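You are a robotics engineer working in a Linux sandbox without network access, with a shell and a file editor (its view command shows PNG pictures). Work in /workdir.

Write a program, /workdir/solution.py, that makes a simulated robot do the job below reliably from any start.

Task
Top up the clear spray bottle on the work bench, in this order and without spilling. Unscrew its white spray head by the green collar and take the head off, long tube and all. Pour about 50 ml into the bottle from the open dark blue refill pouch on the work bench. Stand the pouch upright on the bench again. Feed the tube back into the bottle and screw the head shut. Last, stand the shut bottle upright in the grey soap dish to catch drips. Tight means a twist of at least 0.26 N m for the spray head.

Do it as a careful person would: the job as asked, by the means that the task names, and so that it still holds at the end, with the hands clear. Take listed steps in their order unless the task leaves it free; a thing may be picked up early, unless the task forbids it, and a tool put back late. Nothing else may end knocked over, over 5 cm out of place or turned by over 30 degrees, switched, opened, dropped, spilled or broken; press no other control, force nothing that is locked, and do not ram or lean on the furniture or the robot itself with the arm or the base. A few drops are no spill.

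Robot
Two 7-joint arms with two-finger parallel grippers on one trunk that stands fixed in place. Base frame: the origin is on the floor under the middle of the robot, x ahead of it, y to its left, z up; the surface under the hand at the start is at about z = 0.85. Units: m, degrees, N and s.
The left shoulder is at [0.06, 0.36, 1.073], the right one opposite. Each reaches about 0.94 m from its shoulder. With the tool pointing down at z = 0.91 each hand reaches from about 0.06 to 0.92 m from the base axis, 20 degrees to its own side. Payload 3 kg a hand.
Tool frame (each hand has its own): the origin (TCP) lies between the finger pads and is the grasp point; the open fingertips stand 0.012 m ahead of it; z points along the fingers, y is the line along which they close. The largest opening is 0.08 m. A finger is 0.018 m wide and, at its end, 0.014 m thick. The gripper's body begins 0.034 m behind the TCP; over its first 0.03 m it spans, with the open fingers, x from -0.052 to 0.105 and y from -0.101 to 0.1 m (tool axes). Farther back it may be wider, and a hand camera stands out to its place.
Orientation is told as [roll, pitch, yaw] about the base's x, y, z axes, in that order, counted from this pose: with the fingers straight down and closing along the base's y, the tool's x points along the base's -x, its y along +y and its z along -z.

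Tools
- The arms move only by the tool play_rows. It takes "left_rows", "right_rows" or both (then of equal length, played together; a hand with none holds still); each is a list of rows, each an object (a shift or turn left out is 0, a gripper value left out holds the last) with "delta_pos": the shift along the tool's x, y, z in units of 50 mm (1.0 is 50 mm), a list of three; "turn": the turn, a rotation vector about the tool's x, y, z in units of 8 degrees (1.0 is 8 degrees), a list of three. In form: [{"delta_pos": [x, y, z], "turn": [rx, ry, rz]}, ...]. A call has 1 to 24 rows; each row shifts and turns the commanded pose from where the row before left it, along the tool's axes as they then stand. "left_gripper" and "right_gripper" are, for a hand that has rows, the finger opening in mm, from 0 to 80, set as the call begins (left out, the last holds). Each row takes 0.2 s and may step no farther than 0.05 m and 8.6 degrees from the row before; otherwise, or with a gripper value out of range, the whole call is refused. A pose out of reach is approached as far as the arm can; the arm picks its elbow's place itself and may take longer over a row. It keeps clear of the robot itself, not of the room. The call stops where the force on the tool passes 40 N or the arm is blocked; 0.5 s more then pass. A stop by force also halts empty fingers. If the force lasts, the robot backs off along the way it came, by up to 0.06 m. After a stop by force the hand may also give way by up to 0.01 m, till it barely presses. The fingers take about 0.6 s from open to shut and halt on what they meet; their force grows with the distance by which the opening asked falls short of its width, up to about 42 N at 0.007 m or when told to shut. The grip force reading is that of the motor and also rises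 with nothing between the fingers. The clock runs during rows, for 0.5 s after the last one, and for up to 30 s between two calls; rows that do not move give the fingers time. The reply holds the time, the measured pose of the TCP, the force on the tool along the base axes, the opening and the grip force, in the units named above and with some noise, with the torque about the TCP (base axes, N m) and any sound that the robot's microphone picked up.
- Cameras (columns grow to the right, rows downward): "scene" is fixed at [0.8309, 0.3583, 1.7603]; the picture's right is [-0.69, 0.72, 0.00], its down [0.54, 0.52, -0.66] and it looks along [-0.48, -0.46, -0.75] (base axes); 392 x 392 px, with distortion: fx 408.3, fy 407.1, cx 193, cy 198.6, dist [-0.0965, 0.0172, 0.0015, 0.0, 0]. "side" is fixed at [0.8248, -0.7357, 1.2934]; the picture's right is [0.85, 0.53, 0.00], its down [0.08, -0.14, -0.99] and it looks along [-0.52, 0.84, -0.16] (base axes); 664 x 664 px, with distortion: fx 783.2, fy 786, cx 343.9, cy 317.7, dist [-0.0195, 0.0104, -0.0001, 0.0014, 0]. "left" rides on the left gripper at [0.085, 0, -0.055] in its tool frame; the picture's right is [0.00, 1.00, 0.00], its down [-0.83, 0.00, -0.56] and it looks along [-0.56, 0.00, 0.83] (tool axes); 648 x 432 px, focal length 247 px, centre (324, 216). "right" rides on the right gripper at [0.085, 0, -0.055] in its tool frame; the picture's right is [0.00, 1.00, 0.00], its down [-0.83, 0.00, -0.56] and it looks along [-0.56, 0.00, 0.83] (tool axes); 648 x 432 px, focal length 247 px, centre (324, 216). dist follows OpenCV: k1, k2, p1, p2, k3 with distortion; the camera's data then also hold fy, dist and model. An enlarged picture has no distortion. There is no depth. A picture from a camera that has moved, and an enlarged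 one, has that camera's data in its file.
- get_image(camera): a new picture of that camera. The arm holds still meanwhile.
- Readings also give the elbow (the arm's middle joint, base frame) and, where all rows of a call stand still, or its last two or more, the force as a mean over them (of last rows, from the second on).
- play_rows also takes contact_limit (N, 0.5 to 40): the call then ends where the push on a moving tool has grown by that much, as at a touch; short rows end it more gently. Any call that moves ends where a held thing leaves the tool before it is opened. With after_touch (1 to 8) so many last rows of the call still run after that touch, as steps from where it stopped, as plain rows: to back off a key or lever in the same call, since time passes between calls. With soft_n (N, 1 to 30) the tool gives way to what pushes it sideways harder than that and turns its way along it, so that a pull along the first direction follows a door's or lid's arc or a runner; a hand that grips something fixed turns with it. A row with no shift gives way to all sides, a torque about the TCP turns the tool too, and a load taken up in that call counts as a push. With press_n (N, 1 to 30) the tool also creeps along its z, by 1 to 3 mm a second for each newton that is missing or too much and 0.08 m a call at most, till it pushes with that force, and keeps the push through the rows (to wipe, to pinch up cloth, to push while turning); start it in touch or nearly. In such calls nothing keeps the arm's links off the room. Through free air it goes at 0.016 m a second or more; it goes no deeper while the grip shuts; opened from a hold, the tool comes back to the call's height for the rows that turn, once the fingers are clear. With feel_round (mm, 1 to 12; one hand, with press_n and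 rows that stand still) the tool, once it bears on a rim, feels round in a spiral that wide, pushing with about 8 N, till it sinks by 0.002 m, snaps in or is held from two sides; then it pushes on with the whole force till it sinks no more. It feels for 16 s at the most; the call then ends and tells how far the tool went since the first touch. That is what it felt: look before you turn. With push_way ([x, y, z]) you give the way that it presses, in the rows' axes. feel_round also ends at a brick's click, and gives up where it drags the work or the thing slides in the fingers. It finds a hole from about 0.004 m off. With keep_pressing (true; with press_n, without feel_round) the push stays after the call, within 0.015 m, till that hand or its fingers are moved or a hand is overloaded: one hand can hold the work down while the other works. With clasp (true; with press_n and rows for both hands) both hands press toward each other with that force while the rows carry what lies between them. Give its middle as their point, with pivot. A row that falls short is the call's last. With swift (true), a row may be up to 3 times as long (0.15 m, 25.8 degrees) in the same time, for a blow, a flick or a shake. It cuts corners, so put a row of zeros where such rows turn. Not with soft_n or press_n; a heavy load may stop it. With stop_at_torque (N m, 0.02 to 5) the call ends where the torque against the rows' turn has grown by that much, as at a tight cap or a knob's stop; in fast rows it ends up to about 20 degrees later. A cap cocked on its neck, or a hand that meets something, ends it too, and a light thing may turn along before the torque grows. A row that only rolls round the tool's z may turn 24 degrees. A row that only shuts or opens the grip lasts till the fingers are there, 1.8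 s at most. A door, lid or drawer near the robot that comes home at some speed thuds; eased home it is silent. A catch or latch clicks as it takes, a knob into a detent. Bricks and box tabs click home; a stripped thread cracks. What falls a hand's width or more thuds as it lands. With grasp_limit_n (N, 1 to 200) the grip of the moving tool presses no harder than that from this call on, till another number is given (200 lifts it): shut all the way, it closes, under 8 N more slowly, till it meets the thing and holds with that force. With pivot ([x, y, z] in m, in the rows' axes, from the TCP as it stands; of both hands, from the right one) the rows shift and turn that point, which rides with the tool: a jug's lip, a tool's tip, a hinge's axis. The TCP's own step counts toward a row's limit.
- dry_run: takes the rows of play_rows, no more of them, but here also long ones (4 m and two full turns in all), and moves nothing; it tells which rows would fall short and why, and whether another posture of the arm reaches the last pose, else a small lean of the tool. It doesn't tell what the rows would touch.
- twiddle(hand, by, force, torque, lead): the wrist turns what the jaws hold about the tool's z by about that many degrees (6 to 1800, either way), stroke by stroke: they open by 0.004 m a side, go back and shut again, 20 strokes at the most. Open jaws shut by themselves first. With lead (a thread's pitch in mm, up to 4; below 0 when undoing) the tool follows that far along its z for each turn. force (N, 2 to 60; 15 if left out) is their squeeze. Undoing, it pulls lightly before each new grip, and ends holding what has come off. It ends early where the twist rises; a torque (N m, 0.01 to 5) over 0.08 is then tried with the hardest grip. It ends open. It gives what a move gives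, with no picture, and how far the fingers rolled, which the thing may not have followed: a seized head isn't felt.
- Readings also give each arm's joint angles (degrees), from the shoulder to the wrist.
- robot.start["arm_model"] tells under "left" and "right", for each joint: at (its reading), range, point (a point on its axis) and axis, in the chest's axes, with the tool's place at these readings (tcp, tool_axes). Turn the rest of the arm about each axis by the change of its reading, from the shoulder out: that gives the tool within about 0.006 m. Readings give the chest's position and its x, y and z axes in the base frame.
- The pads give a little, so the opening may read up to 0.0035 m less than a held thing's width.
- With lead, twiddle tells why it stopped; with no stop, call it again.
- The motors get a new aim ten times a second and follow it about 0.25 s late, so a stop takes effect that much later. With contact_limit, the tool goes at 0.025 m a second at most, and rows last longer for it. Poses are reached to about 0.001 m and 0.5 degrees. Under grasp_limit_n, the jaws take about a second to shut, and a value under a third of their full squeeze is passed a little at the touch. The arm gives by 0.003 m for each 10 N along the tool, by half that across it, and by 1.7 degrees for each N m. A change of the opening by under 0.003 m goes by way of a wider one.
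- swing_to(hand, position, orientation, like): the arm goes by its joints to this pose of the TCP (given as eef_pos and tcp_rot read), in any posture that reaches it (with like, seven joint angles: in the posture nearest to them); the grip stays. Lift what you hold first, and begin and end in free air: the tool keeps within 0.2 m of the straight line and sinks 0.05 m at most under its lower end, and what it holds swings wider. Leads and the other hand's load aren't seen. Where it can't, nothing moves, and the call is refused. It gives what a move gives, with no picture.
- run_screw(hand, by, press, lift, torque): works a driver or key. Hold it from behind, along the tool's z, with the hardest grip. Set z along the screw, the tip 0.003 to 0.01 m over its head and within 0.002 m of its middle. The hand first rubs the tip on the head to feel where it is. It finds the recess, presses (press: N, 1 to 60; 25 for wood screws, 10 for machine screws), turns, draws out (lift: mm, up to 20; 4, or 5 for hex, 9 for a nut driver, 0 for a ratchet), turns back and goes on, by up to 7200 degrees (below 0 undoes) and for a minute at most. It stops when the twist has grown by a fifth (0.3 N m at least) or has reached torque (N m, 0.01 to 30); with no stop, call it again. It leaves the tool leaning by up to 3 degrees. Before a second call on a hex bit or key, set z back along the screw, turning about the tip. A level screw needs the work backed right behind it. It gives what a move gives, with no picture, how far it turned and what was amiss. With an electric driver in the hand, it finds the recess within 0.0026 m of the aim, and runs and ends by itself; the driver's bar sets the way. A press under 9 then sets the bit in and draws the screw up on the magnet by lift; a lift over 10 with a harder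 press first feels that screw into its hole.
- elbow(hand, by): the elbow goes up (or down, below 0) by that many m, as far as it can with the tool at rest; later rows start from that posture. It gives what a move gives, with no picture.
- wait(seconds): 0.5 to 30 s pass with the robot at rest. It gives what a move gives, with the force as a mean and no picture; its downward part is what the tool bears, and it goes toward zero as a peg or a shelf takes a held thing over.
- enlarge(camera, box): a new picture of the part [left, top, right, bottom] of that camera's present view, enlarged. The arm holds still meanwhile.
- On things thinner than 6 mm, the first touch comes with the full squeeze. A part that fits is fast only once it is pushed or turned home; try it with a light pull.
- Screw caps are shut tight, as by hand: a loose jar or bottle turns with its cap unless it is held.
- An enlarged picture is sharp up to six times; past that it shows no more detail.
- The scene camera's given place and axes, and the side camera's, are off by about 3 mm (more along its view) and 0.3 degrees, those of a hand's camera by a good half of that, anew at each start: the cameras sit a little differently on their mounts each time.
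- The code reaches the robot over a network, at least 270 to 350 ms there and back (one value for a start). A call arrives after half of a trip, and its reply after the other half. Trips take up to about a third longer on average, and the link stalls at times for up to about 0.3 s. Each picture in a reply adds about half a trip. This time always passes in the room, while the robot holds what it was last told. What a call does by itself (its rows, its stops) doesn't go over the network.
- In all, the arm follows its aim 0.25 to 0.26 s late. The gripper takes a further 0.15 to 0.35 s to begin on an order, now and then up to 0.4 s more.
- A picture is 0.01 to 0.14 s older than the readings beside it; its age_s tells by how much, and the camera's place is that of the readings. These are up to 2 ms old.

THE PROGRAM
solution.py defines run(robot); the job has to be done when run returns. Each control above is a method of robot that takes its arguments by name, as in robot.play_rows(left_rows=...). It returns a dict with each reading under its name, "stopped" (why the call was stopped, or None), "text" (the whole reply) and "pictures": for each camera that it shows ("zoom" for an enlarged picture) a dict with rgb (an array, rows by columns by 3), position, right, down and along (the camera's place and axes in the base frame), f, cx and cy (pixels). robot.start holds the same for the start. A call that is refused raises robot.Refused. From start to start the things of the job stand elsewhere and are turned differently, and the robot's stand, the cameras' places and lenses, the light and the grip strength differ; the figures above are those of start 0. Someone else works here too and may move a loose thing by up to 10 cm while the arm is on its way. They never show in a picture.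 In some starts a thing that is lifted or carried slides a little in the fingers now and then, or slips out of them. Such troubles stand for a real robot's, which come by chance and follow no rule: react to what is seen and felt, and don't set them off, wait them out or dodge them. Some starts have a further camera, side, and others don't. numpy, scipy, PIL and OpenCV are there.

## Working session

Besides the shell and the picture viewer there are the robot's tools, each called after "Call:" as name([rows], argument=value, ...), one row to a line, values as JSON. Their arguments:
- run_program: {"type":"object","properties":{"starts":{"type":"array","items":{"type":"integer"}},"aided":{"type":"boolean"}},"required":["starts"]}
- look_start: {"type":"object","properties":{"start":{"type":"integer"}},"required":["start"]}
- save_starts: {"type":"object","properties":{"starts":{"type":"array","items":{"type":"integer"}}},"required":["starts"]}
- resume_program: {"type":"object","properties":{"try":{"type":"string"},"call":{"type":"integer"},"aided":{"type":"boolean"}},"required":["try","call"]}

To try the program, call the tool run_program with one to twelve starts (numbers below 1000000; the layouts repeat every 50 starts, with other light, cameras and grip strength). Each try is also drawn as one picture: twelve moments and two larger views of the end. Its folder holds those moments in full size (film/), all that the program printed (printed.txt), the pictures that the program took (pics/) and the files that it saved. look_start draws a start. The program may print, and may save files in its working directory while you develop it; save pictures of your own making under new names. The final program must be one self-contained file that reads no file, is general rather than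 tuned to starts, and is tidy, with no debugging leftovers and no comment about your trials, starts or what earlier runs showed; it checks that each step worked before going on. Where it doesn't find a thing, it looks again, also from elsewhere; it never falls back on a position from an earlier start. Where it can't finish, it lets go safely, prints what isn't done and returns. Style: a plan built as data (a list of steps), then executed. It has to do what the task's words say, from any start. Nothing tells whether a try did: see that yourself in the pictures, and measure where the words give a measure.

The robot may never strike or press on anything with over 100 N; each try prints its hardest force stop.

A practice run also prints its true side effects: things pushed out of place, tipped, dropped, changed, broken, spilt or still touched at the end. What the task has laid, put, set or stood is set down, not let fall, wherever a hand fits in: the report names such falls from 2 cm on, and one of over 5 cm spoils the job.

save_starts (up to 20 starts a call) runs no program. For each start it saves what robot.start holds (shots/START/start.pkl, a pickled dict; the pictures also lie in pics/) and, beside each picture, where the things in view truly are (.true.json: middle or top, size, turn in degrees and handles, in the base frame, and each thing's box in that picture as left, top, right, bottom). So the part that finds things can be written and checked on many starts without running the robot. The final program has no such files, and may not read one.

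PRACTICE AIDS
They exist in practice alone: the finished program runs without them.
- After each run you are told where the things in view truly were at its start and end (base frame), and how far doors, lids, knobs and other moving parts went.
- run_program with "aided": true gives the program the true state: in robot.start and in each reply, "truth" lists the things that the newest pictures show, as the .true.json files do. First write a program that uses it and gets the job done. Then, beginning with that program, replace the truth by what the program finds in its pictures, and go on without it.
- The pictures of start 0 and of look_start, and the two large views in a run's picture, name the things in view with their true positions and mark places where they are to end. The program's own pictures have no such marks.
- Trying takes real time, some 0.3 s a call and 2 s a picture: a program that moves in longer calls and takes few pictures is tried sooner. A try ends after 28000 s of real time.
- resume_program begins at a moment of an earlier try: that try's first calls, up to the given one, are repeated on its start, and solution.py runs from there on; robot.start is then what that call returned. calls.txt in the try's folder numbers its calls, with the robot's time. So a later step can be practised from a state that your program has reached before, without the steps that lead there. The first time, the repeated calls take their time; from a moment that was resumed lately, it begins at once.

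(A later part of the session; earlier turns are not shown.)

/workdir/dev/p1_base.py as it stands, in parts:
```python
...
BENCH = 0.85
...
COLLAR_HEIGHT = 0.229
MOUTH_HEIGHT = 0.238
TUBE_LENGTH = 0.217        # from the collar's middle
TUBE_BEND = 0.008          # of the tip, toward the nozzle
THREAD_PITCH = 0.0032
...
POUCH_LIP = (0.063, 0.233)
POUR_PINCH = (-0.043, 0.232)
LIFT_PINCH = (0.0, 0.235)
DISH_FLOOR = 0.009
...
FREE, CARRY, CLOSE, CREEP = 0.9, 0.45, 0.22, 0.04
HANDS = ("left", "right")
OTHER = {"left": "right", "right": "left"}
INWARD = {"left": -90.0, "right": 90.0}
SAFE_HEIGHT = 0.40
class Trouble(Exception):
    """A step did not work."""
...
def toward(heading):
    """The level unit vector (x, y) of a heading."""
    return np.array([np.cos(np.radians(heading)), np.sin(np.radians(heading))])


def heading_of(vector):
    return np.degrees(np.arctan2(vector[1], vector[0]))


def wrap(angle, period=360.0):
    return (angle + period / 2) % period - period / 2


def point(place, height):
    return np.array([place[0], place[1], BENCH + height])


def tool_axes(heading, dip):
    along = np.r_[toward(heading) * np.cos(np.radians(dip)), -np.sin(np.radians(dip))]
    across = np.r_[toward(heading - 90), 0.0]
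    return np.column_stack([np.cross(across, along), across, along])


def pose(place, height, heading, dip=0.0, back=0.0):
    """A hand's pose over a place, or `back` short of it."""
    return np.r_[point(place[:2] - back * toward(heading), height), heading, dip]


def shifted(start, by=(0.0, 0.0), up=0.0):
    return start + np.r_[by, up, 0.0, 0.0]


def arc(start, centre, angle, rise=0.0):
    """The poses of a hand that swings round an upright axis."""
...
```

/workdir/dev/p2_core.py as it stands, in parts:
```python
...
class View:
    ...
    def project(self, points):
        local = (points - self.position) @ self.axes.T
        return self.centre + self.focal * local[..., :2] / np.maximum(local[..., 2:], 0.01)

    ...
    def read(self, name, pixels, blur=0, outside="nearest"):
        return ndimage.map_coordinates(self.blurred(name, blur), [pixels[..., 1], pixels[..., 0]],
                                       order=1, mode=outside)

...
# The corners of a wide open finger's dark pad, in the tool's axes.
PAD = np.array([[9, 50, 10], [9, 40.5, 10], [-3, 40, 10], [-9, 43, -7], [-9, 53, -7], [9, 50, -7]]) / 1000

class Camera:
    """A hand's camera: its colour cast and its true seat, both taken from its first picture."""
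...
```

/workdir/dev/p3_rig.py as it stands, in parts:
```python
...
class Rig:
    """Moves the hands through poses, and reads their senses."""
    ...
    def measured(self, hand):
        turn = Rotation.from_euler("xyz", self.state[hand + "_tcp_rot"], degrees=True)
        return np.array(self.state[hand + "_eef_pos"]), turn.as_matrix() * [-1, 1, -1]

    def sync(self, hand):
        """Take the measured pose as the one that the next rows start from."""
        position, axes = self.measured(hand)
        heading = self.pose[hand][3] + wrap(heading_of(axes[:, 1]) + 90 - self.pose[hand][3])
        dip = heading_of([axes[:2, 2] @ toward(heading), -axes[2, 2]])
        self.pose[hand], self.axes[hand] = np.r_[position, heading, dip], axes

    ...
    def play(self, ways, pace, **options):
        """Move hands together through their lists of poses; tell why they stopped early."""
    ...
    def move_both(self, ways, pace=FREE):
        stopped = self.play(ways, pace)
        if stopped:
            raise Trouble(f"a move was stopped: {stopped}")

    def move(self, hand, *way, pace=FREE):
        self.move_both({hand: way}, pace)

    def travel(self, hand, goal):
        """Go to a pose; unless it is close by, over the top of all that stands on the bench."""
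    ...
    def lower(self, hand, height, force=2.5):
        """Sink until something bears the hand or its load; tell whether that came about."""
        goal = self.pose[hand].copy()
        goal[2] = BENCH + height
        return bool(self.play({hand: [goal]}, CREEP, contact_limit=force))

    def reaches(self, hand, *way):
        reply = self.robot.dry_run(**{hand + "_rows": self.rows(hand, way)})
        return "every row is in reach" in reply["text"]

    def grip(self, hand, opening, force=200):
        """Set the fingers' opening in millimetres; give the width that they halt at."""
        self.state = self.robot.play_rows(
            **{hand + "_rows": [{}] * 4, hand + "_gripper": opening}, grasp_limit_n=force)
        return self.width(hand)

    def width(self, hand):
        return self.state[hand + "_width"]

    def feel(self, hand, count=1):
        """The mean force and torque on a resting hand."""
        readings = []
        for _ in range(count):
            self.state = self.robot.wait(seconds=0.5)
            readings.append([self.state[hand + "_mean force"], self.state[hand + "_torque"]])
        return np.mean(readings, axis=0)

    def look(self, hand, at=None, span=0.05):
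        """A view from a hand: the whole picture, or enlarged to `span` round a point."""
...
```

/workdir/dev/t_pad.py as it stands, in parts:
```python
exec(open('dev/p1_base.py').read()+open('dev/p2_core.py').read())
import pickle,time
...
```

View /workdir/tmp/m.png

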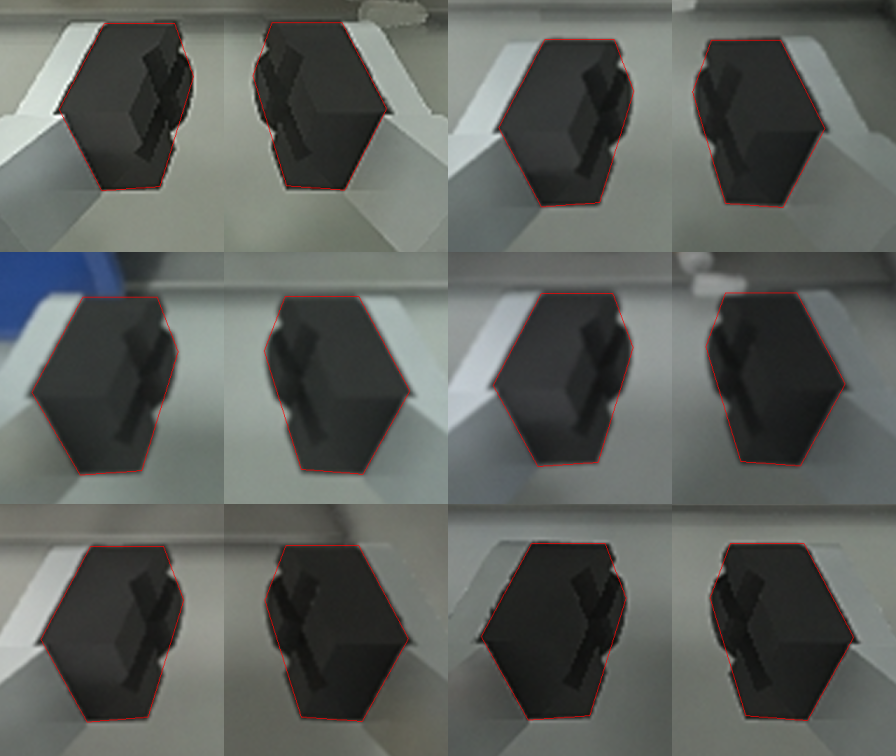

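```bash
cd /workdir; python3 - <<'EOF'
s=open('dev/p2_core.py').read()
a=s.index('PAD = np.array'); b=s.index('\n',a)
s=s[:a]+'''PAD = np.array([[5, 51.4, 12.4], [5, 40.8, 12.4], [-7, 40.2, 12], [-13, 42, -2.9],
                [-13, 50.3, -3.5], [5, 51.4, -2.5]]) / 1000'''+s[b:]
open('dev/p2_core.py','w').write(s)
EOF
cat > dev/p4_job.py <<'EOF'
# ---------------------------------------------------------------- the job

POUR_ML = 50
ML_PER_METRE = 3300        # of the liquid's level in the bottle
TIGHT_TORQUE = 0.42
POUR_HEADING = 80.0
STANDOFF = 0.08
BODY_HEIGHT = 0.11

# The headings from which each hand can turn the collar, and hold the bottle's body.
TURN_RANGE = {"left": (-135.0, -55.0), "right": (65.0, 135.0)}
HOLD_RANGE = {"left": (-95.0, -60.0), "right": (60.0, 95.0)}
NOZZLE_LEEWAY = 45.0       # the collar is free only from behind the nozzle, give or take this


class Job:
    """What is known of the things on the bench."""

    def __init__(self, robot):
        self.rig = Rig(robot)
        self.room = None
        self.head = None       # x, y, the nozzle's heading
        self.body = None       # the heading of the bottle's long side
        self.pouch = None      # x, y, the heading of its mouth
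        self.dish = None       # x, y, the heading of its long side
        self.work_spot = None
        self.pouch_spot = None
        self.turner = "left"   # the hand that works the collar; the other holds the bottle


def lookout(hand, x, y, dip=80):
    return pose(np.array([x, y]), 0.57, 2 * INWARD[hand], dip)


def rest(job, hand):
    job.rig.travel(hand, lookout(hand, 0.36, 0.38 if hand == "left" else -0.36))


def search(job, hand, find, guess, name):
    """Look for a thing from several places above where it was."""
    views = []
    for x, y in ((-0.1, -0.12), (-0.1, 0.12), (0.0, 0.0)):
        job.rig.travel(hand, lookout(hand, np.clip(guess[0] + x, 0.33, 0.55), guess[1] + y))
        views.append(job.rig.look(hand))
        seen = find(views, guess)
        if seen is not None:
            return seen
    raise Trouble(f"the {name} is not to be seen")


def sight(job, hand, find, guess, station, name):
    """Look at a thing from station(its place), until it is seen where it was expected."""
    for _ in range(5):
        job.rig.travel(hand, station(guess))
        seen = find([job.rig.look(hand)], guess)
        if seen is None:
            seen = search(job, hand, find, guess, name)
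        elif norm(seen[:2] - guess[:2]) < 0.012 and abs(wrap(seen[2] - guess[2], 180)) < 15:
            return seen
        guess = seen
    raise Trouble(f"the {name} does not stay in one place")


def clamp(job, hand, widths, name, force=200):
    """Shut the fingers, and check by their opening that they hold the thing."""
    job.rig.grip(hand, 0, force)
    check_hold(job, hand, widths, name)


def check_hold(job, hand, widths, name):
    if not widths[0] < job.rig.width(hand) < widths[1]:
        raise Trouble(f"the {hand} hand does not hold the {name}")


def set_down(job, hand, height, name):
    if not job.rig.lower(hand, height - 0.008):
        raise Trouble(f"the {name} does not meet its support")


def survey(job):
    views = []
    for x, left, right in ((0.36, 0.02, -0.36), (0.36, 0.38, -0.02), (0.5, 0.2, -0.2), (0.3, 0.2, -0.2)):
        job.rig.move_both({"left": [lookout("left", x, left)], "right": [lookout("right", x, right)]})
        views += [job.rig.look(hand) for hand in HANDS]
        if len(views) >= 4:
            found = [find(views) for find in (find_head, find_pouch, find_dish)]
            if all(thing is not None for thing in found):
                job.head, job.pouch, job.dish = found
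                job.body = job.head[2]
                job.room = Room(views, found)
                return
    raise Trouble("the bottle, the pouch and the dish are not all to be seen")


# ---- the bottle

COLLAR_WIDTHS = (0.028, 0.037)
SEAL_WIDTHS = (0.0006, 0.008)
BODY_WIDTHS = (0.042, 0.056)


def at_collar(place, heading, back=0.0):
    return pose(place, COLLAR_HEIGHT, heading, back=back)


def sight_head_from_afar(job, hand):
    job.head = sight(job, hand, find_head, job.head,
                     lambda head: pose(head, SAFE_HEIGHT, INWARD[hand], 25, back=0.1), "spray head")


def grip_collar(job, hand, heading):
    rig = job.rig
    job.head = sight(job, hand, find_head, job.head,
                     lambda head: at_collar(head, heading, STANDOFF), "spray head")
    job.head = find_head([rig.look(hand, point(job.head, 0.25), 0.06)], job.head)
    if job.head is None or abs(wrap(job.head[2] - heading)) > NOZZLE_LEEWAY + 10:
        raise Trouble("the collar is not free from this side")
    rig.sync(hand)
    rig.grip(hand, 46)
    rig.move(hand, at_collar(job.head, heading, 0.05), at_collar(job.head, heading), pace=CLOSE)
    clamp(job, hand, COLLAR_WIDTHS, "collar")


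def release_collar(job, hand):
    job.rig.grip(hand, 46)
    here = job.rig.pose[hand]
    job.rig.move(hand, shifted(here, -STANDOFF * toward(here[3])), pace=CARRY)


def shift_bottle(job, spot):
    """Carry the shut bottle to a spot, and stand it with its long side across the robot."""
    rig = job.rig
    sight_head_from_afar(job, "left")
    headings = [heading for heading in job.head[2] + np.array([-10, -25, 5, -40, 20, 35])
                if rig.reaches("left", at_collar(job.head, heading, STANDOFF), at_collar(job.head, heading))]
    if not headings:
        raise Trouble("the collar is out of reach")
    grip_collar(job, "left", headings[0])
    heading = headings[0] + wrap(-90 - job.head[2])
    route = job.room.route(job.head[:2], spot, [job.pouch, job.dish])
    rig.move("left", shifted(rig.pose["left"], up=0.03), pace=CLOSE)
    rig.move("left", *[pose(place, COLLAR_HEIGHT + 0.03, heading) for place in route], pace=CARRY)
    check_hold(job, "left", COLLAR_WIDTHS, "collar")
    job.head, job.body = np.r_[spot, -90], -90
    set_down(job, "left", COLLAR_HEIGHT, "bottle")
    release_collar(job, "left")


def make_room(job):
    """Move the bottle off if its head is in the way of a hand over the pouch."""
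    nozzle = job.head[:2] + 0.06 * toward(job.head[2])
    if min(norm(end - job.pouch[:2]) for end in (job.head[:2], nozzle)) < 0.135:
        rest(job, "right")
        shift_bottle(job, job.room.work_spot(job.dish, away_from=job.pouch))
        rest(job, "left")


def ready_bottle(job):
    if norm(job.head[:2] - job.work_spot) > 0.015 or abs(wrap(job.head[2] + 90)) > 10:
        shift_bottle(job, job.work_spot)


# ---- the pouch

def on_pouch(pouch, spot, heading, dip, back=0.0):
    return pose(pouch[:2] + spot[0] * toward(pouch[2]), spot[1], heading, dip, back)


def ready_pouch(job):
    """Stand the pouch to the right of the work spot, with its mouth toward it."""
    rig = job.rig
    job.work_spot = job.room.work_spot(job.dish)
    job.pouch_spot = job.room.pouch_spot(job.work_spot, job.dish)

    def over(pouch, height, dip=90):
        return pose(pouch, height, heading + wrap(pouch[2] - heading, 180), dip)

    heading = 210 + wrap(job.pouch[2] - 210, 180)
    job.pouch = sight(job, "right", find_pouch, job.pouch, lambda seen: over(seen, 0.42, 70), "pouch")
    job.pouch = sight(job, "right", find_pouch, job.pouch, lambda seen: over(seen, 0.30), "pouch")
    rig.grip("right", 34)
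    rig.move("right", over(job.pouch, 0.28), over(job.pouch, LIFT_PINCH[1]), pace=CLOSE)
    clamp(job, "right", SEAL_WIDTHS, "pouch")

    heading = rig.pose["right"][3]
    turned = 170 + wrap(heading + POUR_HEADING - job.pouch[2] - 170)
    route = job.room.route(job.pouch[:2], job.pouch_spot, [job.head, job.dish], tall=job.head)
    height = LIFT_PINCH[1] + 0.03
    rig.move("right", shifted(rig.pose["right"], up=0.03), pace=CLOSE)
    rig.move("right", *[pose(place, height, heading, 90) for place in route], pace=CARRY)
    rig.move("right", pose(job.pouch_spot, height, turned, 90))
    check_hold(job, "right", SEAL_WIDTHS, "pouch")
    job.pouch = np.r_[job.pouch_spot, POUR_HEADING]
    set_down(job, "right", LIFT_PINCH[1], "pouch")
    rig.grip("right", 34)
    rig.move("right", shifted(rig.pose["right"], up=0.1), pace=CARRY)
    rig.grip("right", 80)
    rig.travel("right", pose(job.pouch, SAFE_HEIGHT, INWARD["right"], 25))


# ---- the screw

def at_body(place, heading, back=0.0):
    return pose(place, BODY_HEIGHT, heading, back=0.018 + back)


def circle_to(job, hand, heading):
    """Bring a free hand to its standoff from the collar, round the bottle if it is there already."""
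    rig = job.rig
    here = rig.pose[hand]
    if norm(here[:3] - at_collar(job.head, here[3], STANDOFF)[:3]) < 0.04:
        rig.move(hand, *arc(here, job.head, heading - here[3]), at_collar(job.head, heading, STANDOFF))
    else:
        rig.travel(hand, at_collar(job.head, heading, STANDOFF))


def hold_bottle(job, hand):
    rig = job.rig
    heading = INWARD[hand] + wrap(job.body - INWARD[hand], 180)
    circle_to(job, hand, heading)
    rig.grip(hand, 80)
    rig.move(hand, at_body(job.head, heading, 0.06))
    rig.move(hand, at_body(job.head, heading), pace=CLOSE)
    clamp(job, hand, BODY_WIDTHS, "bottle", force=35)


def turn_bottle(job, hand, heading):
    """Turn the whole bottle on its spot, by the hand that holds its body."""
    angle = heading - job.rig.pose[hand][3]
    job.rig.move(hand, *arc(job.rig.pose[hand], job.head, angle), pace=CARRY)
    job.body += angle
    return angle


def release_bottle(job, hand):
    rig = job.rig
    heading = rig.pose[hand][3]
    rig.grip(hand, 80)
    rig.move(hand, at_body(job.head, heading, 0.06), pace=CARRY)
    rig.move(hand, at_collar(job.head, heading, STANDOFF))


def best_stroke(job, way):
    """The gain of the longest stroke that the hands can make now, and the headings to begin it from."""
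    holder = OTHER[job.turner]
    turns = np.linspace(*TURN_RANGE[job.turner][::way], 41)
    holds = np.linspace(*HOLD_RANGE[holder][::-way], 15)
    strokes = [(abs(turns[-1] - turn) + abs(holds[-1] - hold), turn, hold)
               for turn in turns for hold in holds
               if abs(wrap(job.head[2] + hold - job.rig.pose[holder][3] - turn)) <= NOZZLE_LEEWAY]
    return max(strokes, default=(0, None, None))


def begin_stroke(job, way):
    """Take a new grip on the collar; the hands change roles when the nozzle has come round."""
    if best_stroke(job, way)[0] < 30:
        holder = OTHER[job.turner]
        job.head[2] += turn_bottle(job, holder, INWARD[holder])
        release_bottle(job, holder)
        hold_bottle(job, job.turner)
        job.turner = holder
    gain, turn, hold = best_stroke(job, way)
    if not gain:
        raise Trouble("neither hand can get at the collar")
    job.head[2] += turn_bottle(job, OTHER[job.turner], hold)
    circle_to(job, job.turner, turn)
    grip_collar(job, job.turner, turn)


def twist(job, way, most=360.0, pace=CARRY, **options):
    """Turn collar and bottle against each other, undoing for way = 1; give the angle, and any stop."""
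    rig, turner, holder = job.rig, job.turner, OTHER[job.turner]
    before = np.array([rig.pose[turner][3], rig.pose[holder][3]])
    angles = np.array([TURN_RANGE[turner][way > 0], HOLD_RANGE[holder][way < 0]]) - before
    angles *= min(1.0, most / max(abs(angles[0] - angles[1]), 0.1))
    rise = THREAD_PITCH * (angles[0] - angles[1]) / 360
    stopped = rig.play({turner: arc(rig.pose[turner], job.head, angles[0], rise),
                        holder: arc(rig.pose[holder], job.head, angles[1])}, pace, **options)
    angles = np.array([rig.pose[turner][3], rig.pose[holder][3]]) - before
    job.head[2] += angles[0]
    job.body += angles[1]
    return abs(angles[0] - angles[1]), stopped


def head_is_free(job):
    """Pull lightly on the collar, and tell whether it comes up without a hold."""
    rig, hand = job.rig, job.turner
    seated = rig.pose[hand]
    rig.move(hand, shifted(seated, up=0.005), pace=CREEP)
    if rig.feel(hand)[0][2] > -3:
        return True
    rig.move(hand, seated, pace=CREEP)
    return False


def unscrew(job):
    job.head = sight(job, "left", find_head, job.head,
                     lambda head: at_collar(head, -100, STANDOFF), "spray head")
    job.body = job.head[2]
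    hold_bottle(job, "right")
    for _ in range(11):
        begin_stroke(job, 1)
        stopped = twist(job, 1)[1]
        if stopped:
            raise Trouble(f"the collar does not turn: {stopped}")
        if job.turner == "left" and head_is_free(job):
            return
        release_collar(job, job.turner)
    raise Trouble("the spray head does not come loose")


def sight_neck(job):
    """Find the open bottle's neck from two sides; give the views too."""
    rig, views = job.rig, []
    for heading in (125, 65):
        circle_to(job, "right", heading)
        views.append(rig.look("right", point(job.head, 0.235), 0.055))
    neck = find_neck(views, job.head)
    if neck is None:
        raise Trouble("the bottle's neck is not to be seen")
    job.head[:2] = neck
    return views


def take_head_off(job):
    rig = job.rig
    start = rig.pose["left"]
    clear = shifted(start, -0.004 * toward(job.head[2]), 0.245)
    rig.move("left", shifted(start, up=0.04), clear, pace=CLOSE)
    check_hold(job, "left", COLLAR_WIDTHS, "collar")
    watch = pose(job.head[:2] + (-0.039, 0.261), 0.28, -135)
    rig.move("left", shifted(watch, up=clear[2] - watch[2]), watch, pace=CARRY)
    turn_bottle(job, "right", INWARD["right"])
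    release_bottle(job, "right")
    sight_neck(job)


# ---- pouring

def pouring(job, lip, tilt, up=0.0, back=0.0):
    """The right hand's pose that has the pouch's lip (in the tool's axes) over the bottle's mouth."""
    goal = pose(job.head, MOUTH_HEIGHT + 0.01 + up, POUR_HEADING, tilt, back)
    goal[:3] -= tool_axes(POUR_HEADING, tilt) @ lip
    return goal


POUR_APPROACH = ((10, 0.03, 0.1), (40, 0.03, 0.04), (60, 0.02, 0.01))


def sight_lip(job, lip):
    position, axes = job.rig.measured("right")
    return find_lip([job.rig.look(hand, position + axes @ lip, 0.03) for hand in HANDS], position, axes, lip)


def liquid_ml(job):
    return ML_PER_METRE * liquid_level(job.rig.look("left", point(job.head, 0.04), 0.06), job.head)


def pour(job):
    rig = job.rig
    job.pouch = sight(job, "right", find_pouch, job.pouch,
                      lambda seen: pose(seen, 0.40, seen[2], 45, back=0.08), "pouch")
    near = sight(job, "right", find_pouch, job.pouch,
                 lambda seen: on_pouch(seen, POUR_PINCH, seen[2], 0, 0.07), "pouch")
    if norm(near[:2] - job.pouch[:2]) > 0.006:
        job.pouch = near
    rig.grip("right", 30)
    job.empty = rig.feel("right", 16)[0][2]
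    rig.move("right", on_pouch(job.pouch, POUR_PINCH, job.pouch[2], 0), pace=CLOSE)
    clamp(job, "right", SEAL_WIDTHS, "pouch")
    rig.move("right", shifted(rig.pose["right"], up=0.035), pace=CLOSE)
    lip = np.array([POUCH_LIP[1] - POUR_PINCH[1], 0, POUCH_LIP[0] - POUR_PINCH[0]])
    before = liquid_ml(job)
    rig.move("right", *[pouring(job, lip, *stage) for stage in POUR_APPROACH], pace=CLOSE)
    lip = sight_lip(job, lip)
    full = rig.feel("right", 40)[0][2]
    print("weight", job.empty, full, "level", before)
    tilt, poured = 76.0, 0.0
    while tilt < 110:
        rig.move("right", pouring(job, lip, tilt - 6), pace=CLOSE / 2)
        lip = sight_lip(job, lip)
        rig.move("right", *[pouring(job, lip, tilt - less) for less in (5, 0, 0.5, 0, 0.5, 0, 6)], pace=0.08)
        sip = liquid_ml(job) - before - poured
        poured += sip
        print("tilt", tilt, "sip", round(sip, 1), "poured", round(poured, 1))
        if poured > POUR_ML - 3:
            break
        tilt += 2 if poured < 1 else 0.8 if sip < 3 else 0.3 if sip < 6 else 0
    job.lip = lip
    rig.move("right", pouring(job, lip, 70), pouring(job, lip, *POUR_APPROACH[-1]), pace=CLOSE)
    print("by weight", (rig.feel("right", 40)[0][2] - full) / 0.00981, "by level", liquid_ml(job) - before)


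def stand_pouch(job):
    rig = job.rig
    sag = heading_of(job.lip[::-2])
    above = shifted(on_pouch(job.pouch, POUR_PINCH, job.pouch[2], sag), up=0.035)
    rig.move("right", *[pouring(job, job.lip, *stage) for stage in POUR_APPROACH[::-1]], above, pace=CLOSE)
    check_hold(job, "right", SEAL_WIDTHS, "pouch")
    set_down(job, "right", POUR_PINCH[1], "pouch")
    rig.grip("right", 30)
    rig.move("right", on_pouch(job.pouch, POUR_PINCH, job.pouch[2], 0, 0.07), pace=CLOSE)
    rig.grip("right", 80)
    if find_pouch([rig.look("right")], job.pouch) is None:
        raise Trouble("the pouch is not seen standing")


def feed_tube(job):
    rig = job.rig
    heading = TURN_RANGE["left"][1]
    bend = TUBE_BEND * toward(job.head[2])
    hover = pose(job.head[:2] - bend, MOUTH_HEIGHT + TUBE_LENGTH + 0.025, heading)
    rig.move("left", shifted(rig.pose["left"], up=hover[2] - rig.pose["left"][2]), hover, pace=CARRY)
    views = sight_neck(job)
    collar = find_held_collar(rig.look("left", hover[:3], 0.035), *rig.measured("left"))
    tip = find_tube_tip(views, collar + np.r_[bend, -TUBE_LENGTH])
    aimed = shifted(hover, job.head[:2] - tip[:2])
    rig.move("left", aimed, pace=CLOSE)
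    if rig.lower("left", MOUTH_HEIGHT + TUBE_LENGTH - 0.02, force=2):
        raise Trouble("the tube does not go in")
    centred = pose(job.head[:2] + hover[:2] - collar[:2], COLLAR_HEIGHT + 0.035, heading)
    rig.move("left", centred, pace=CLOSE)
    rig.look("right", point(job.head, 0.235), 0.055)
    if not rig.lower("left", COLLAR_HEIGHT - 0.006) or rig.pose["left"][2] > BENCH + COLLAR_HEIGHT + 0.01:
        raise Trouble("the collar does not sit on the neck")


def screw_shut(job):
    rig = job.rig
    hold_bottle(job, "right")
    turn_bottle(job, "right", HOLD_RANGE["right"][0])
    for _ in range(12):
        twist(job, -1, stop_at_torque=0.18)
        while True:
            torque = rig.feel(job.turner, 2)[1][2]
            print("torque", torque, job.head[2] - job.body)
            if torque > TIGHT_TORQUE:
                release_collar(job, job.turner)
                holder = OTHER[job.turner]
                job.head[2] += turn_bottle(job, holder, INWARD[holder])
                release_bottle(job, holder)
                return
            if twist(job, -1, most=2.0 if torque > 0.15 else 8.0, pace=CLOSE)[0] < 1:
                break
        release_collar(job, job.turner)
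        begin_stroke(job, -1)
    raise Trouble("the spray head does not come tight")


def into_dish(job):
    rig, hand, watcher = job.rig, job.turner, OTHER[job.turner]

    def watch(dish):
        return lookout(watcher, np.clip(dish[0] - 0.1, 0.36, 0.55), dish[1] - 0.3 * np.sign(INWARD[watcher]))

    job.dish = sight(job, watcher, find_dish, job.dish, watch, "dish")
    choices = []
    for take in np.linspace(*TURN_RANGE[hand], 9):
        if abs(wrap(job.head[2] - take)) < NOZZLE_LEEWAY - 5:
            for put in np.sign(INWARD[hand]) * np.arange(30, 136, 7.5):
                askew = abs(wrap(job.body + put - take - job.dish[2], 180))
                choices.append((max(askew, 12) + 0.3 * abs(abs(put) - 60), take, put))
    for _, take, put in sorted(choices):
        if rig.reaches(hand, at_collar(job.head, take), at_collar(job.dish, put), at_collar(job.dish, put, STANDOFF)):
            break
    else:
        raise Trouble("the dish is out of reach")
    print("take", take, "put", put)
    circle_to(job, hand, take)
    grip_collar(job, hand, take)
    rig.move(hand, shifted(rig.pose[hand], up=0.04), pace=CLOSE)
    for _ in range(4):
        route = job.room.route(rig.pose[hand][:2], job.dish[:2], [job.pouch])
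        rig.move(hand, *[pose(place, COLLAR_HEIGHT + 0.04, put) for place in route], pace=CARRY)
        job.dish = sight(job, watcher, find_dish, job.dish, watch, "dish")
        if norm(job.dish[:2] - rig.pose[hand][:2]) < 0.006:
            break
    check_hold(job, hand, COLLAR_WIDTHS, "collar")
    set_down(job, hand, COLLAR_HEIGHT + DISH_FLOOR, "bottle")
    print("set at", rig.pose[hand][2] - BENCH - COLLAR_HEIGHT)
    release_collar(job, hand)
    rig.look(hand)


def clear_hands(job):
    rest(job, OTHER[job.turner])
    rest(job, job.turner)


PLAN = [
    ("look over the bench", survey),
    ("make room between the bottle and the pouch", make_room),
    ("stand the pouch ready", ready_pouch),
    ("bring the bottle between the hands", ready_bottle),
    ("unscrew the spray head", unscrew),
    ("take the spray head off", take_head_off),
    ("pour from the pouch into the bottle", pour),
    ("stand the pouch on the bench again", stand_pouch),
    ("feed the tube into the bottle", feed_tube),
    ("screw the spray head shut", screw_shut),
    ("stand the bottle in the soap dish", into_dish),
    ("take the hands away", clear_hands),
]


def run(robot):
    job = Job(robot)
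    for number, (name, step) in enumerate(PLAN):
        try:
            step(job)
        except Trouble as trouble:
            print(f"Stopped: {trouble}. Not done:", "; ".join(name for name, _ in PLAN[number:]))
            return
EOF
cat > dev/p2_find.py <<'EOF'
def liquid_level(view, bottle):
    """The height of the liquid at the bottle's far wall."""
    away = toward(heading_of(bottle[:2] - view.position[:2]))
    heights = np.arange(0.0, 0.09, 0.0002)
    wall = np.array([[point(bottle[:2] + 0.036 * away + side * away[::-1] * [1, -1], height)
                      for height in heights] for side in np.linspace(-0.008, 0.008, 9)])
    return heights[np.argmax(np.cumsum(view.read("blue", view.project(wall), 1) - 0.4, axis=1), axis=1)].mean()


EOF
cat > dev/shim_truth.py <<'EOF'


# ======================= development shim =======================
import pickle, time as _time
LOG=[]; TR={}; EV=open('events.txt','w'); PIC=[0]
def ev(*a): print(*a,file=EV,flush=True)
class Spy:
    def __init__(s,r): s.r=r; s.start=r.start; s.Refused=r.Refused; s.n=0; s.note(r.start)
    def note(s,x):
        t=x.get('truth')
        if t:
            for o in (t['things'] if isinstance(t,dict) else t): TR[o['name']]=o
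    def __getattr__(s,name):
        def f(**k):
            x=getattr(s.r,name)(**k); s.n+=1; s.note(x)
            if 'left_eef_pos' in x and name!='wait':
                hs=[h for h in HANDS if h+'_rows' in k]
                ev(s.n,x['time'],{a:b for a,b in k.items() if 'rows' not in a},*[f"{h[0].upper()} {x[h+'_eef_pos']} F{x[h+'_wrist_force']} T{x[h+'_torque']} w{x[h+'_width']} q{np.round(x[h+'_joint angles']).astype(int).tolist()}" for h in hs],'STOP '+x['stopped'] if x['stopped'] else '',
                   {a:b for a,b in x.items() if not a.startswith(('left','right','chest','text','truth','pictures','time','stopped')) and b is not None} or '',
                   '|',*[f"{n[-5:]}{TR[n]['centre']} y{TR[n].get('yaw')} t{TR[n].get('tilt')}" for n in ('spray bottle','spray head','open refill pouch','soap dish') if n in TR])
            return x
        return f
def xyy(n): return np.r_[TR[n]['centre'][:2],TR[n]['yaw']]
def logged(name,fn):
    def f(views,*a):
        vs=views if isinstance(views,list) else [views]
        LOG.append(dict(name=name,pics=[v.n for v in vs],args=pickle.loads(pickle.dumps(a)),truth=dict(TR),cams=[(v.bal,v.off) for v in vs]))
        pickle.dump(LOG,open('log.pkl','wb')); return fn(*a)
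    return f
_view=Camera.view
def view(s,p):
    v=_view(s,p); v.n=SPY.n; v.bal=s.balance; v.off=s.offset; return v
Camera.view=view
find_head=logged('head',lambda *a:xyy('spray head'))
find_pouch=logged('pouch',lambda *a:xyy('open refill pouch'))
find_dish=logged('dish',lambda *a:xyy('soap dish'))
find_neck=logged('neck',lambda *a:xyy('spray bottle')[:2])
find_lip=logged('lip',lambda p,R,l:np.array([0.004,0,0.106]))
find_held_collar=logged('held',lambda p,R:p)
find_tube_tip=logged('tip',lambda g:g)
_ll=liquid_level
def liquid_level(v,b): logged('level',lambda *a:0)(v,b); return _ll(v,b)
class Room:
    def __init__(s,views,found):
        s.front=TR['bench top']['top'][0]-0.345
        s.obs=[(np.array(o['centre'][:2]),max(o['size'][:2])/2) for n,o in TR.items() if 'size' in o and 'centre' in o and o['foot_top_z'][0]<0.9 and o['foot_top_z'][0]>0.8 and n not in('spray bottle','spray head','open refill pouch','soap dish')]
    def clear(s,P,things):
        c=P[...,0]-s.front
        for p,r in s.obs+[(t[:2],0.07) for t in things]: c=np.minimum(c,norm(P-p,axis=-1)-r)
        return c
    def work_spot(s,dish,away_from=None):
        P=np.mgrid[0.42:0.66:0.01,-0.04:0.2:0.01].reshape(2,-1).T
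        c=abs(P[:,0]-0.46)+0.5*abs(P[:,1]-0.05)+20*np.maximum(0,0.06-s.clear(P,[dish]))+20*np.maximum(0,0.1-P[:,0]+s.front)
        if away_from is not None: c+=20*np.maximum(0,0.2-norm(P-away_from[:2],axis=1))
        print('W',P[c.argmin()]); return P[c.argmin()]
    def pouch_spot(s,W,dish):
        return np.array([max(W[0]-0.05,s.front+0.085),W[1]-0.44])
    def route(s,a,b,things,tall=None):
        V=np.mgrid[0.3:0.8:0.02,-0.45:0.4:0.02].reshape(2,-1).T; t=np.linspace(0,1,12)[:,None,None]
        c=0
        for e in (a,b):
            P=e+(V-e)*t; pen=np.maximum(0,0.09-s.clear(P,things))
            if tall is not None: pen+=np.maximum(0,0.19-norm(P-tall[:2],axis=-1))
            c=c+norm(V-e,axis=1)*(1+200*pen.mean(0))
        return [V[c.argmin()],b]
def _wrapstep(n,f):
    def g(job): ev('==',n); print('==',n,SPY.n,job.rig.state['time']); return f(job)
    return g
PLAN[:]=[(n,_wrapstep(n,f)) for n,f in PLAN]
_run=run
def run(robot):
    global SPY
    SPY=Spy(robot); _run(SPY)
EOF
cat dev/p1_base.py dev/p2_core.py dev/p2_find.py dev/p3_rig.py dev/p4_job.py dev/shim_truth.py > solution.py; python3 -m py_compile solution.py
```

```text
(no output)
```

Call:
run_program(starts=[1], aided=true)

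```text
start 1: the program ran to its end; ended at 720 s after 387 calls; force stops 0; side effects: spray bench/cap is still touched; picture: runs/014_start1/film.png
truly, at the start (base frame, m): spray bottle middle [0.523, 0.05, 0.969], turned -90.0 degrees; open refill pouch middle [0.376, -0.17, 0.975], turned 22.0 degrees; bench top top [0.635, -0.07, 0.85], turned -90.0 degrees; soap dish middle [0.646, 0.082, 0.862], turned 12.0 degrees; spray head middle [0.523, 0.049, 0.999], turned -90.0 degrees; spray nozzle middle [0.523, 0.002, 1.12], turned to 90.0 degrees (shut 0.0, open 90.0); trigger middle [0.523, 0.016, 1.088], turned to -0.0 degrees (shut 0.0, open 19.0); junior shampoo bottle middle [0.92, 0.12, 1.439], turned -80.0 degrees; soda crystals tub middle [0.92, 0.28, 1.405], turned -89.0 degrees
truly, at the end (base frame, m): spray bottle middle [0.461, 0.051, 0.969], turned -91.0 degrees; open refill pouch middle [0.409, -0.377, 0.975], turned 80.0 degrees; bench top top [0.635, -0.07, 0.85], turned -90.0 degrees; soap dish middle [0.646, 0.082, 0.862], turned 12.0 degrees; spray head middle [0.462, 0.053, 1.019], turned -9.0 degrees; trigger middle [0.494, 0.047, 1.109], turned to -0.0 degrees (shut 0.0, open 19.0); spray nozzle middle [0.509, 0.045, 1.14], turned to 90.0 degrees (shut 0.0, open 90.0); scouring sponge middle [0.61, 0.3, 0.865]; middle bench drawer middle [0.471, -0.07, 0.712], slid to 0.0 (shut 0.0, open 0.34); vial cap middle [0.863, 0.0, 0.904], turned -90.0 degrees
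truly, parts that move: spray nozzle turns from 0 (shut) to 90 (open) degrees: 90 at the start, 90 to 90 on the way, 90 at the end; trigger turns from 0 (shut) to 19 (open) degrees: -0 at the start, -0 to -0 on the way, -0 at the end; middle bench drawer slides from 0 (shut) to 340 (open) mm: 0 at the start, 0 to 0 on the way, 0 at the end; left bench drawer slides from 0 (shut) to 340 (open) mm: 0 at the start, 0 to 0 on the way, 0 at the end
== look over the bench 0 0.0
== make room between the bottle and the pouch 6 6.6
== stand the pouch ready 6 6.6
W [0.46 0.05]
== bring the bottle between the hands 22 47.4
== unscrew the spray head 41 77.8
== take the spray head off 127 257.0
== pour from the pouch into the bottle 139 287.5
weight -0.0031250000000000028 -1.379 level 71.20666666666668
tilt 76.0 sip -0.1 poured -0.1
tilt 78.0 sip 1.5 poured 1.5
tilt 78.8 sip -0.1 poured 1.4
tilt 79.6 sip -0.2 poured 1.2
tilt 80.39999999999999 sip -0.0 poured 1.2
tilt 81.19999999999999 sip 2.9 poured 4.1
tilt 81.99999999999999 sip -0.1 poured 4.0
tilt 82.79999999999998 sip 0.4 poured 4.4
tilt 83.59999999999998 sip -0.7 poured 3.7
tilt 84.39999999999998 sip 0.8 poured 4.5
tilt 85.19999999999997 sip 1.6 poured 6.2
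tilt 85.99999999999997 sip 2.0 poured 8.1
tilt 86.79999999999997 sip 2.9 poured 11.0
tilt 87.59999999999997 sip 4.7 poured 15.7
tilt 87.89999999999996 sip 3.5 poured 19.2
tilt 88.19999999999996 sip 2.1 poured 21.3
tilt 88.99999999999996 sip 4.8 poured 26.0
tilt 89.29999999999995 sip 4.2 poured 30.2
tilt 89.59999999999995 sip 3.9 poured 34.1
tilt 89.89999999999995 sip 3.0 poured 37.1
tilt 90.19999999999995 sip 3.5 poured 40.6
tilt 90.49999999999994 sip 3.0 poured 43.6
tilt 90.79999999999994 sip 6.4 poured 50.0
by weight 44.0876656472987 by level 47.006666666666675
== stand the pouch on the bench again 366 657.1
== feed the tube into the bottle 374 684.1
Stopped: the collar does not sit on the neck. Not done: feed the tube into the bottle; screw the spray head shut; stand the bottle in the soap dish; take the hands away
```

View /workdir/runs/014_start1/film.png

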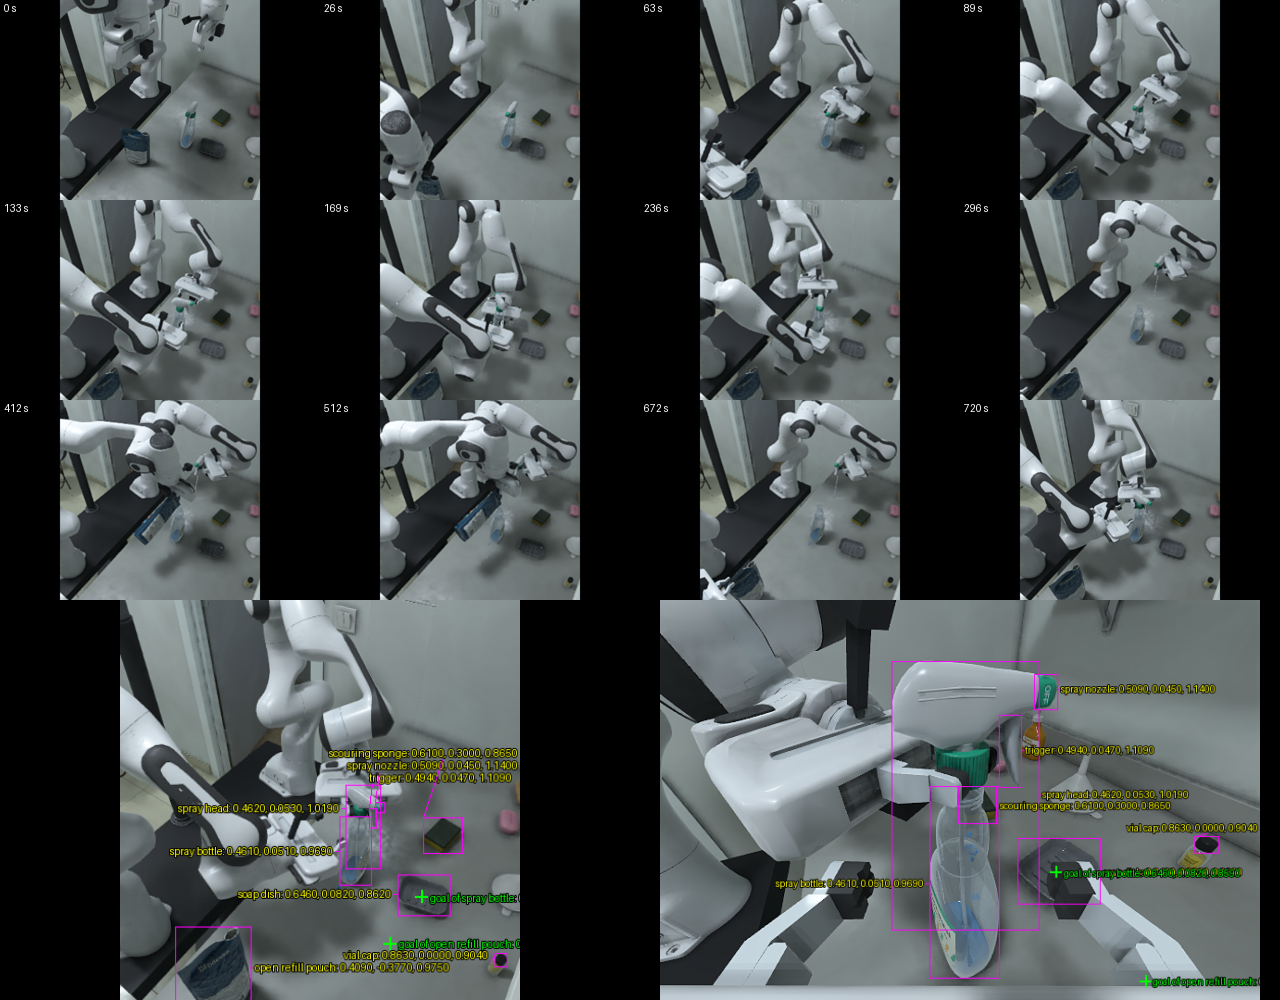

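```bash
cd /workdir; ls runs/014_start1; f=$(find runs/014_start1 -name events.txt); awk '$1>=118 && $1<=138 || $1>=374' $f | sed 's/pouch.*//' | cut -c1-330
```

```text
calls.txt
events.txt
film
film.png
log.pkl
pics
printed.txt
solution.py
== look over the bench
== make room between the bottle and the 
== stand the 
== bring the bottle between the hands
== unscrew the spray head
118 239.8 {} L [0.4894, 0.126, 1.0789] F[0.7, 0.3, 0.3] T[-0.02, -0.03, -0.01] w0.046 q[13, 8, -11, 130, 78, 102, 41]   | ottle[0.461, 0.051, 0.969] y-91.0 t0  head[0.461, 0.051, 1.003] y-64.0 t0 
119 241.9 {} L [0.4889, 0.1268, 1.0777] F[-0.6, -0.8, -0.1] T[0.01, -0.01, -0.03] w0.046 q[13, 8, -11, 130, 78, 102, 41]   | ottle[0.461, 0.051, 0.969] y-91.0 t0  head[0.461, 0.051, 1.003] y-64.0 t0 
122 244.7 {'left_gripper': 46, 'grasp_limit_n': 200} L [0.4889, 0.1267, 1.0777] F[0.2, -0.7, -1.0] T[0.03, 0.02, 0.01] w0.046 q[13, 8, -11, 130, 78, 102, 41]   | ottle[0.461, 0.051, 0.969] y-91.0 t0  head[0.461, 0.051, 1.003] y-64.0 t0 
123 247.6 {} L [0.4608, 0.05, 1.0782] F[0.1, 0.6, 0.0] T[0.05, 0.0, 0.0] w0.046 q[18, 5, -5, 134, 86, 94, 41]   | ottle[0.461, 0.051, 0.969] y-91.0 t0  head[0.461, 0.051, 1.003] y-64.0 t0 
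124 249.7 {'left_gripper': 0, 'grasp_limit_n': 200} L [0.4607, 0.0499, 1.0784] F[0.0, 1.0, 0.2] T[0.04, -0.01, -0.04] w0.0322 q[18, 5, -5, 134, 86, 94, 41]   | ottle[0.461, 0.051, 0.969] y-91.0 t0  head[0.461, 0.051, 1.003] y-64.0 t0 
125 253.8 {} L [0.4615, 0.0503, 1.0795] F[1.9, -0.2, 0.6] T[0.0, 0.0, -0.02] w0.0322 q[25, -17, 6, 156, 150, 54, 21] R [0.4513, 0.0329, 0.9604] F[-4.0, 1.3, -0.9] T[-0.18, -0.33, 0.05] w0.0492 q[12, 10, 26, 148, 156, 67, 4]   | ottle[0.461, 0.05, 0.969] y-121.0 t1  head[0.461, 0.051, 1.004] y-10.0 t0 
126 255.6 {} L [0.4611, 0.0513, 1.0844] F[3.3, -1.9, -1.3] T[-0.02, -0.01, 0.01] w0.0322 q[25, -18, 6, 156, 150, 53, 21]   | ottle[0.461, 0.05, 0.97] y-121.0 t1  head[0.461, 0.052, 1.009] y-10.0 t0 
== take the spray head off
128 260.7 {} L [0.4587, 0.0514, 1.2072] F[0.5, -0.4, 0.6] T[0.04, -0.01, 0.02] w0.0322 q[28, -30, 6, 148, 141, 36, 36]   | ottle[0.462, 0.05, 0.969] y-121.0 t1  head[0.458, 0.052, 1.132] y-10.0 t0 
129 264.3 {} L [0.4568, 0.0515, 1.3293] F[0.3, -0.1, -0.3] T[0.0, 0.0, -0.03] w0.0322 q[34, -34, 4, 136, 125, 22, 55]   | ottle[0.462, 0.05, 0.969] y-121.0 t1  head[0.456, 0.053, 1.254] y-10.0 t0 
130 268.6 {} L [0.4314, 0.2366, 1.3298] F[-0.4, 0.3, -0.9] T[-0.01, -0.02, 0.03] w0.0322 q[46, -27, -48, 124, 65, 106, 74]   | ottle[0.462, 0.05, 0.969] y-121.0 t1  head[0.432, 0.238, 1.254] y-67.0 t0 
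131 272.9 {} L [0.4223, 0.312, 1.1293] F[0.5, 0.0, -0.7] T[0.0, 0.02, 0.01] w0.0322 q[44, 23, -66, 114, 46, 146, 18]   | ottle[0.462, 0.05, 0.969] y-121.0 t1  head[0.423, 0.313, 1.054] y-89.0 t0 
132 275.7 {} R [0.4607, 0.0314, 0.9611] F[0.7, -0.2, -0.7] T[-0.02, -0.03, 0.03] w0.0492 q[8, 18, 20, 138, 112, 74, 21]   | ottle[0.461, 0.051, 0.97] y-91.0 t0  head[0.423, 0.313, 1.054] y-89.0 t0 
133 277.8 {'right_gripper': 80, 'grasp_limit_n': 200} R [0.4606, 0.0314, 0.9611] F[0.2, 1.0, 0.4] T[-0.04, 0.02, 0.0] w0.0799 q[8, 18, 20, 138, 112, 74, 21]   | ottle[0.461, 0.051, 0.969] y-91.0 t0  head[0.423, 0.313, 1.054] y-89.0 t0 
134 279.8 {} R [0.4593, -0.0274, 0.9609] F[-0.3, -1.0, -1.3] T[0.02, -0.03, 0.01] w0.0799 q[3, 14, 16, 142, 106, 79, 22]   | ottle[0.461, 0.051, 0.969] y-91.0 t0  head[0.423, 0.313, 1.054] y-89.0 t0 
135 281.7 {} R [0.4579, -0.0286, 1.08] F[-0.3, 0.7, -0.7] T[0.06, 0.01, -0.02] w0.0799 q[3, -5, 17, 145, 106, 78, 38]   | ottle[0.461, 0.051, 0.969] y-91.0 t0  head[0.423, 0.313, 1.054] y-89.0 t0 
136 284.0 {} R [0.5042, -0.0144, 1.0782] F[-0.9, -0.1, -0.1] T[0.0, -0.02, 0.02] w0.0799 q[2, 22, 15, 112, 73, 100, 47]   | ottle[0.461, 0.051, 0.969] y-91.0 t0  head[0.423, 0.313, 1.054] y-89.0 t0 
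138 287.5 {} R [0.4246, -0.0216, 1.0798] F[0.0, -0.4, -0.8] T[0.01, -0.03, 0.04] w0.0799 q[10, -20, 24, 158, 144, 60, 29]   | ottle[0.461, 0.051, 0.969] y-91.0 t0  head[0.423, 0.313, 1.054] y-89.0 t0 
== pour from the 
== stand the 
== feed the tube into the bottle
375 688.9 {} L [0.4313, 0.2381, 1.3299] F[-0.3, 0.4, -0.5] T[0.05, 0.01, 0.02] w0.0322 q[46, -27, -49, 124, 65, 106, 74]   | ottle[0.461, 0.051, 0.969] y-91.0 t0  head[0.432, 0.239, 1.254] y-66.0 t0 
376 693.2 {} L [0.4532, 0.0513, 1.3297] F[-0.2, 0.1, 0.5] T[-0.02, 0.01, 0.0] w0.0322 q[35, -35, 4, 137, 125, 21, 55]   | ottle[0.461, 0.051, 0.969] y-91.0 t0  head[0.453, 0.053, 1.254] y-9.0 t0 
377 698.3 {} R [0.5057, -0.0129, 1.0794] F[0.5, -0.3, 0.3] T[0.0, 0.0, 0.02] w0.0794 q[-15, 25, 35, 111, 68, 94, 49]   | ottle[0.461, 0.051, 0.969] y-91.0 t0  head[0.453, 0.054, 1.254] y-9.0 t0 
379 701.6 {} R [0.4251, -0.0221, 1.0797] F[-0.6, -0.2, 0.3] T[0.0, 0.02, 0.03] w0.0794 q[-10, -25, 44, 159, 145, 66, 36]   | ottle[0.461, 0.051, 0.969] y-91.0 t0  head[0.453, 0.053, 1.254] y-9.0 t0 
382 704.3 {} L [0.4528, 0.0526, 1.3296] F[-0.1, -0.1, 0.1] T[0.01, -0.02, 0.01] w0.0322 q[35, -35, 4, 137, 125, 21, 55]   | ottle[0.461, 0.051, 0.969] y-91.0 t0  head[0.452, 0.054, 1.254] y-9.0 t0 
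383 708.0 {'contact_limit': 2} L [0.4531, 0.0533, 1.307] F[-0.2, 0.6, -1.1] T[-0.03, 0.01, -0.05] w0.0322 q[33, -35, 4, 139, 129, 24, 51]   | ottle[0.461, 0.051, 0.969] y-91.0 t0  head[0.453, 0.055, 1.231] y-9.0 t0 
384 711.6 {'contact_limit': 2} L [0.4532, 0.0535, 1.2828] F[0.0, -0.6, -1.5] T[0.03, 0.03, -0.01] w0.0322 q[32, -34, 5, 142, 132, 26, 47]   | ottle[0.461, 0.051, 0.969] y-91.0 t0  head[0.452, 0.055, 1.208] y-9.0 t0 
385 716.1 {} L [0.4613, 0.0518, 1.1124] F[0.8, -1.1, 0.3] T[0.0, 0.04, -0.01] w0.0322 q[26, -21, 6, 155, 148, 49, 24]   | ottle[0.461, 0.051, 0.969] y-91.0 t0  head[0.461, 0.053, 1.037] y-9.0 t0 
387 719.9 {'contact_limit': 2.5} L [0.4622, 0.0512, 1.0949] F[0.1, 0.1, -0.1] T[0.02, -0.05, -0.02] w0.0322 q[26, -19, 6, 155, 149, 52, 22] STOP stopped in row 12 (left hand): the force on the tool changed by as much as was asked; the commanded pose now lies on the row's line, as far along as the tool got  | ottle[0.461, 0.051, 
```

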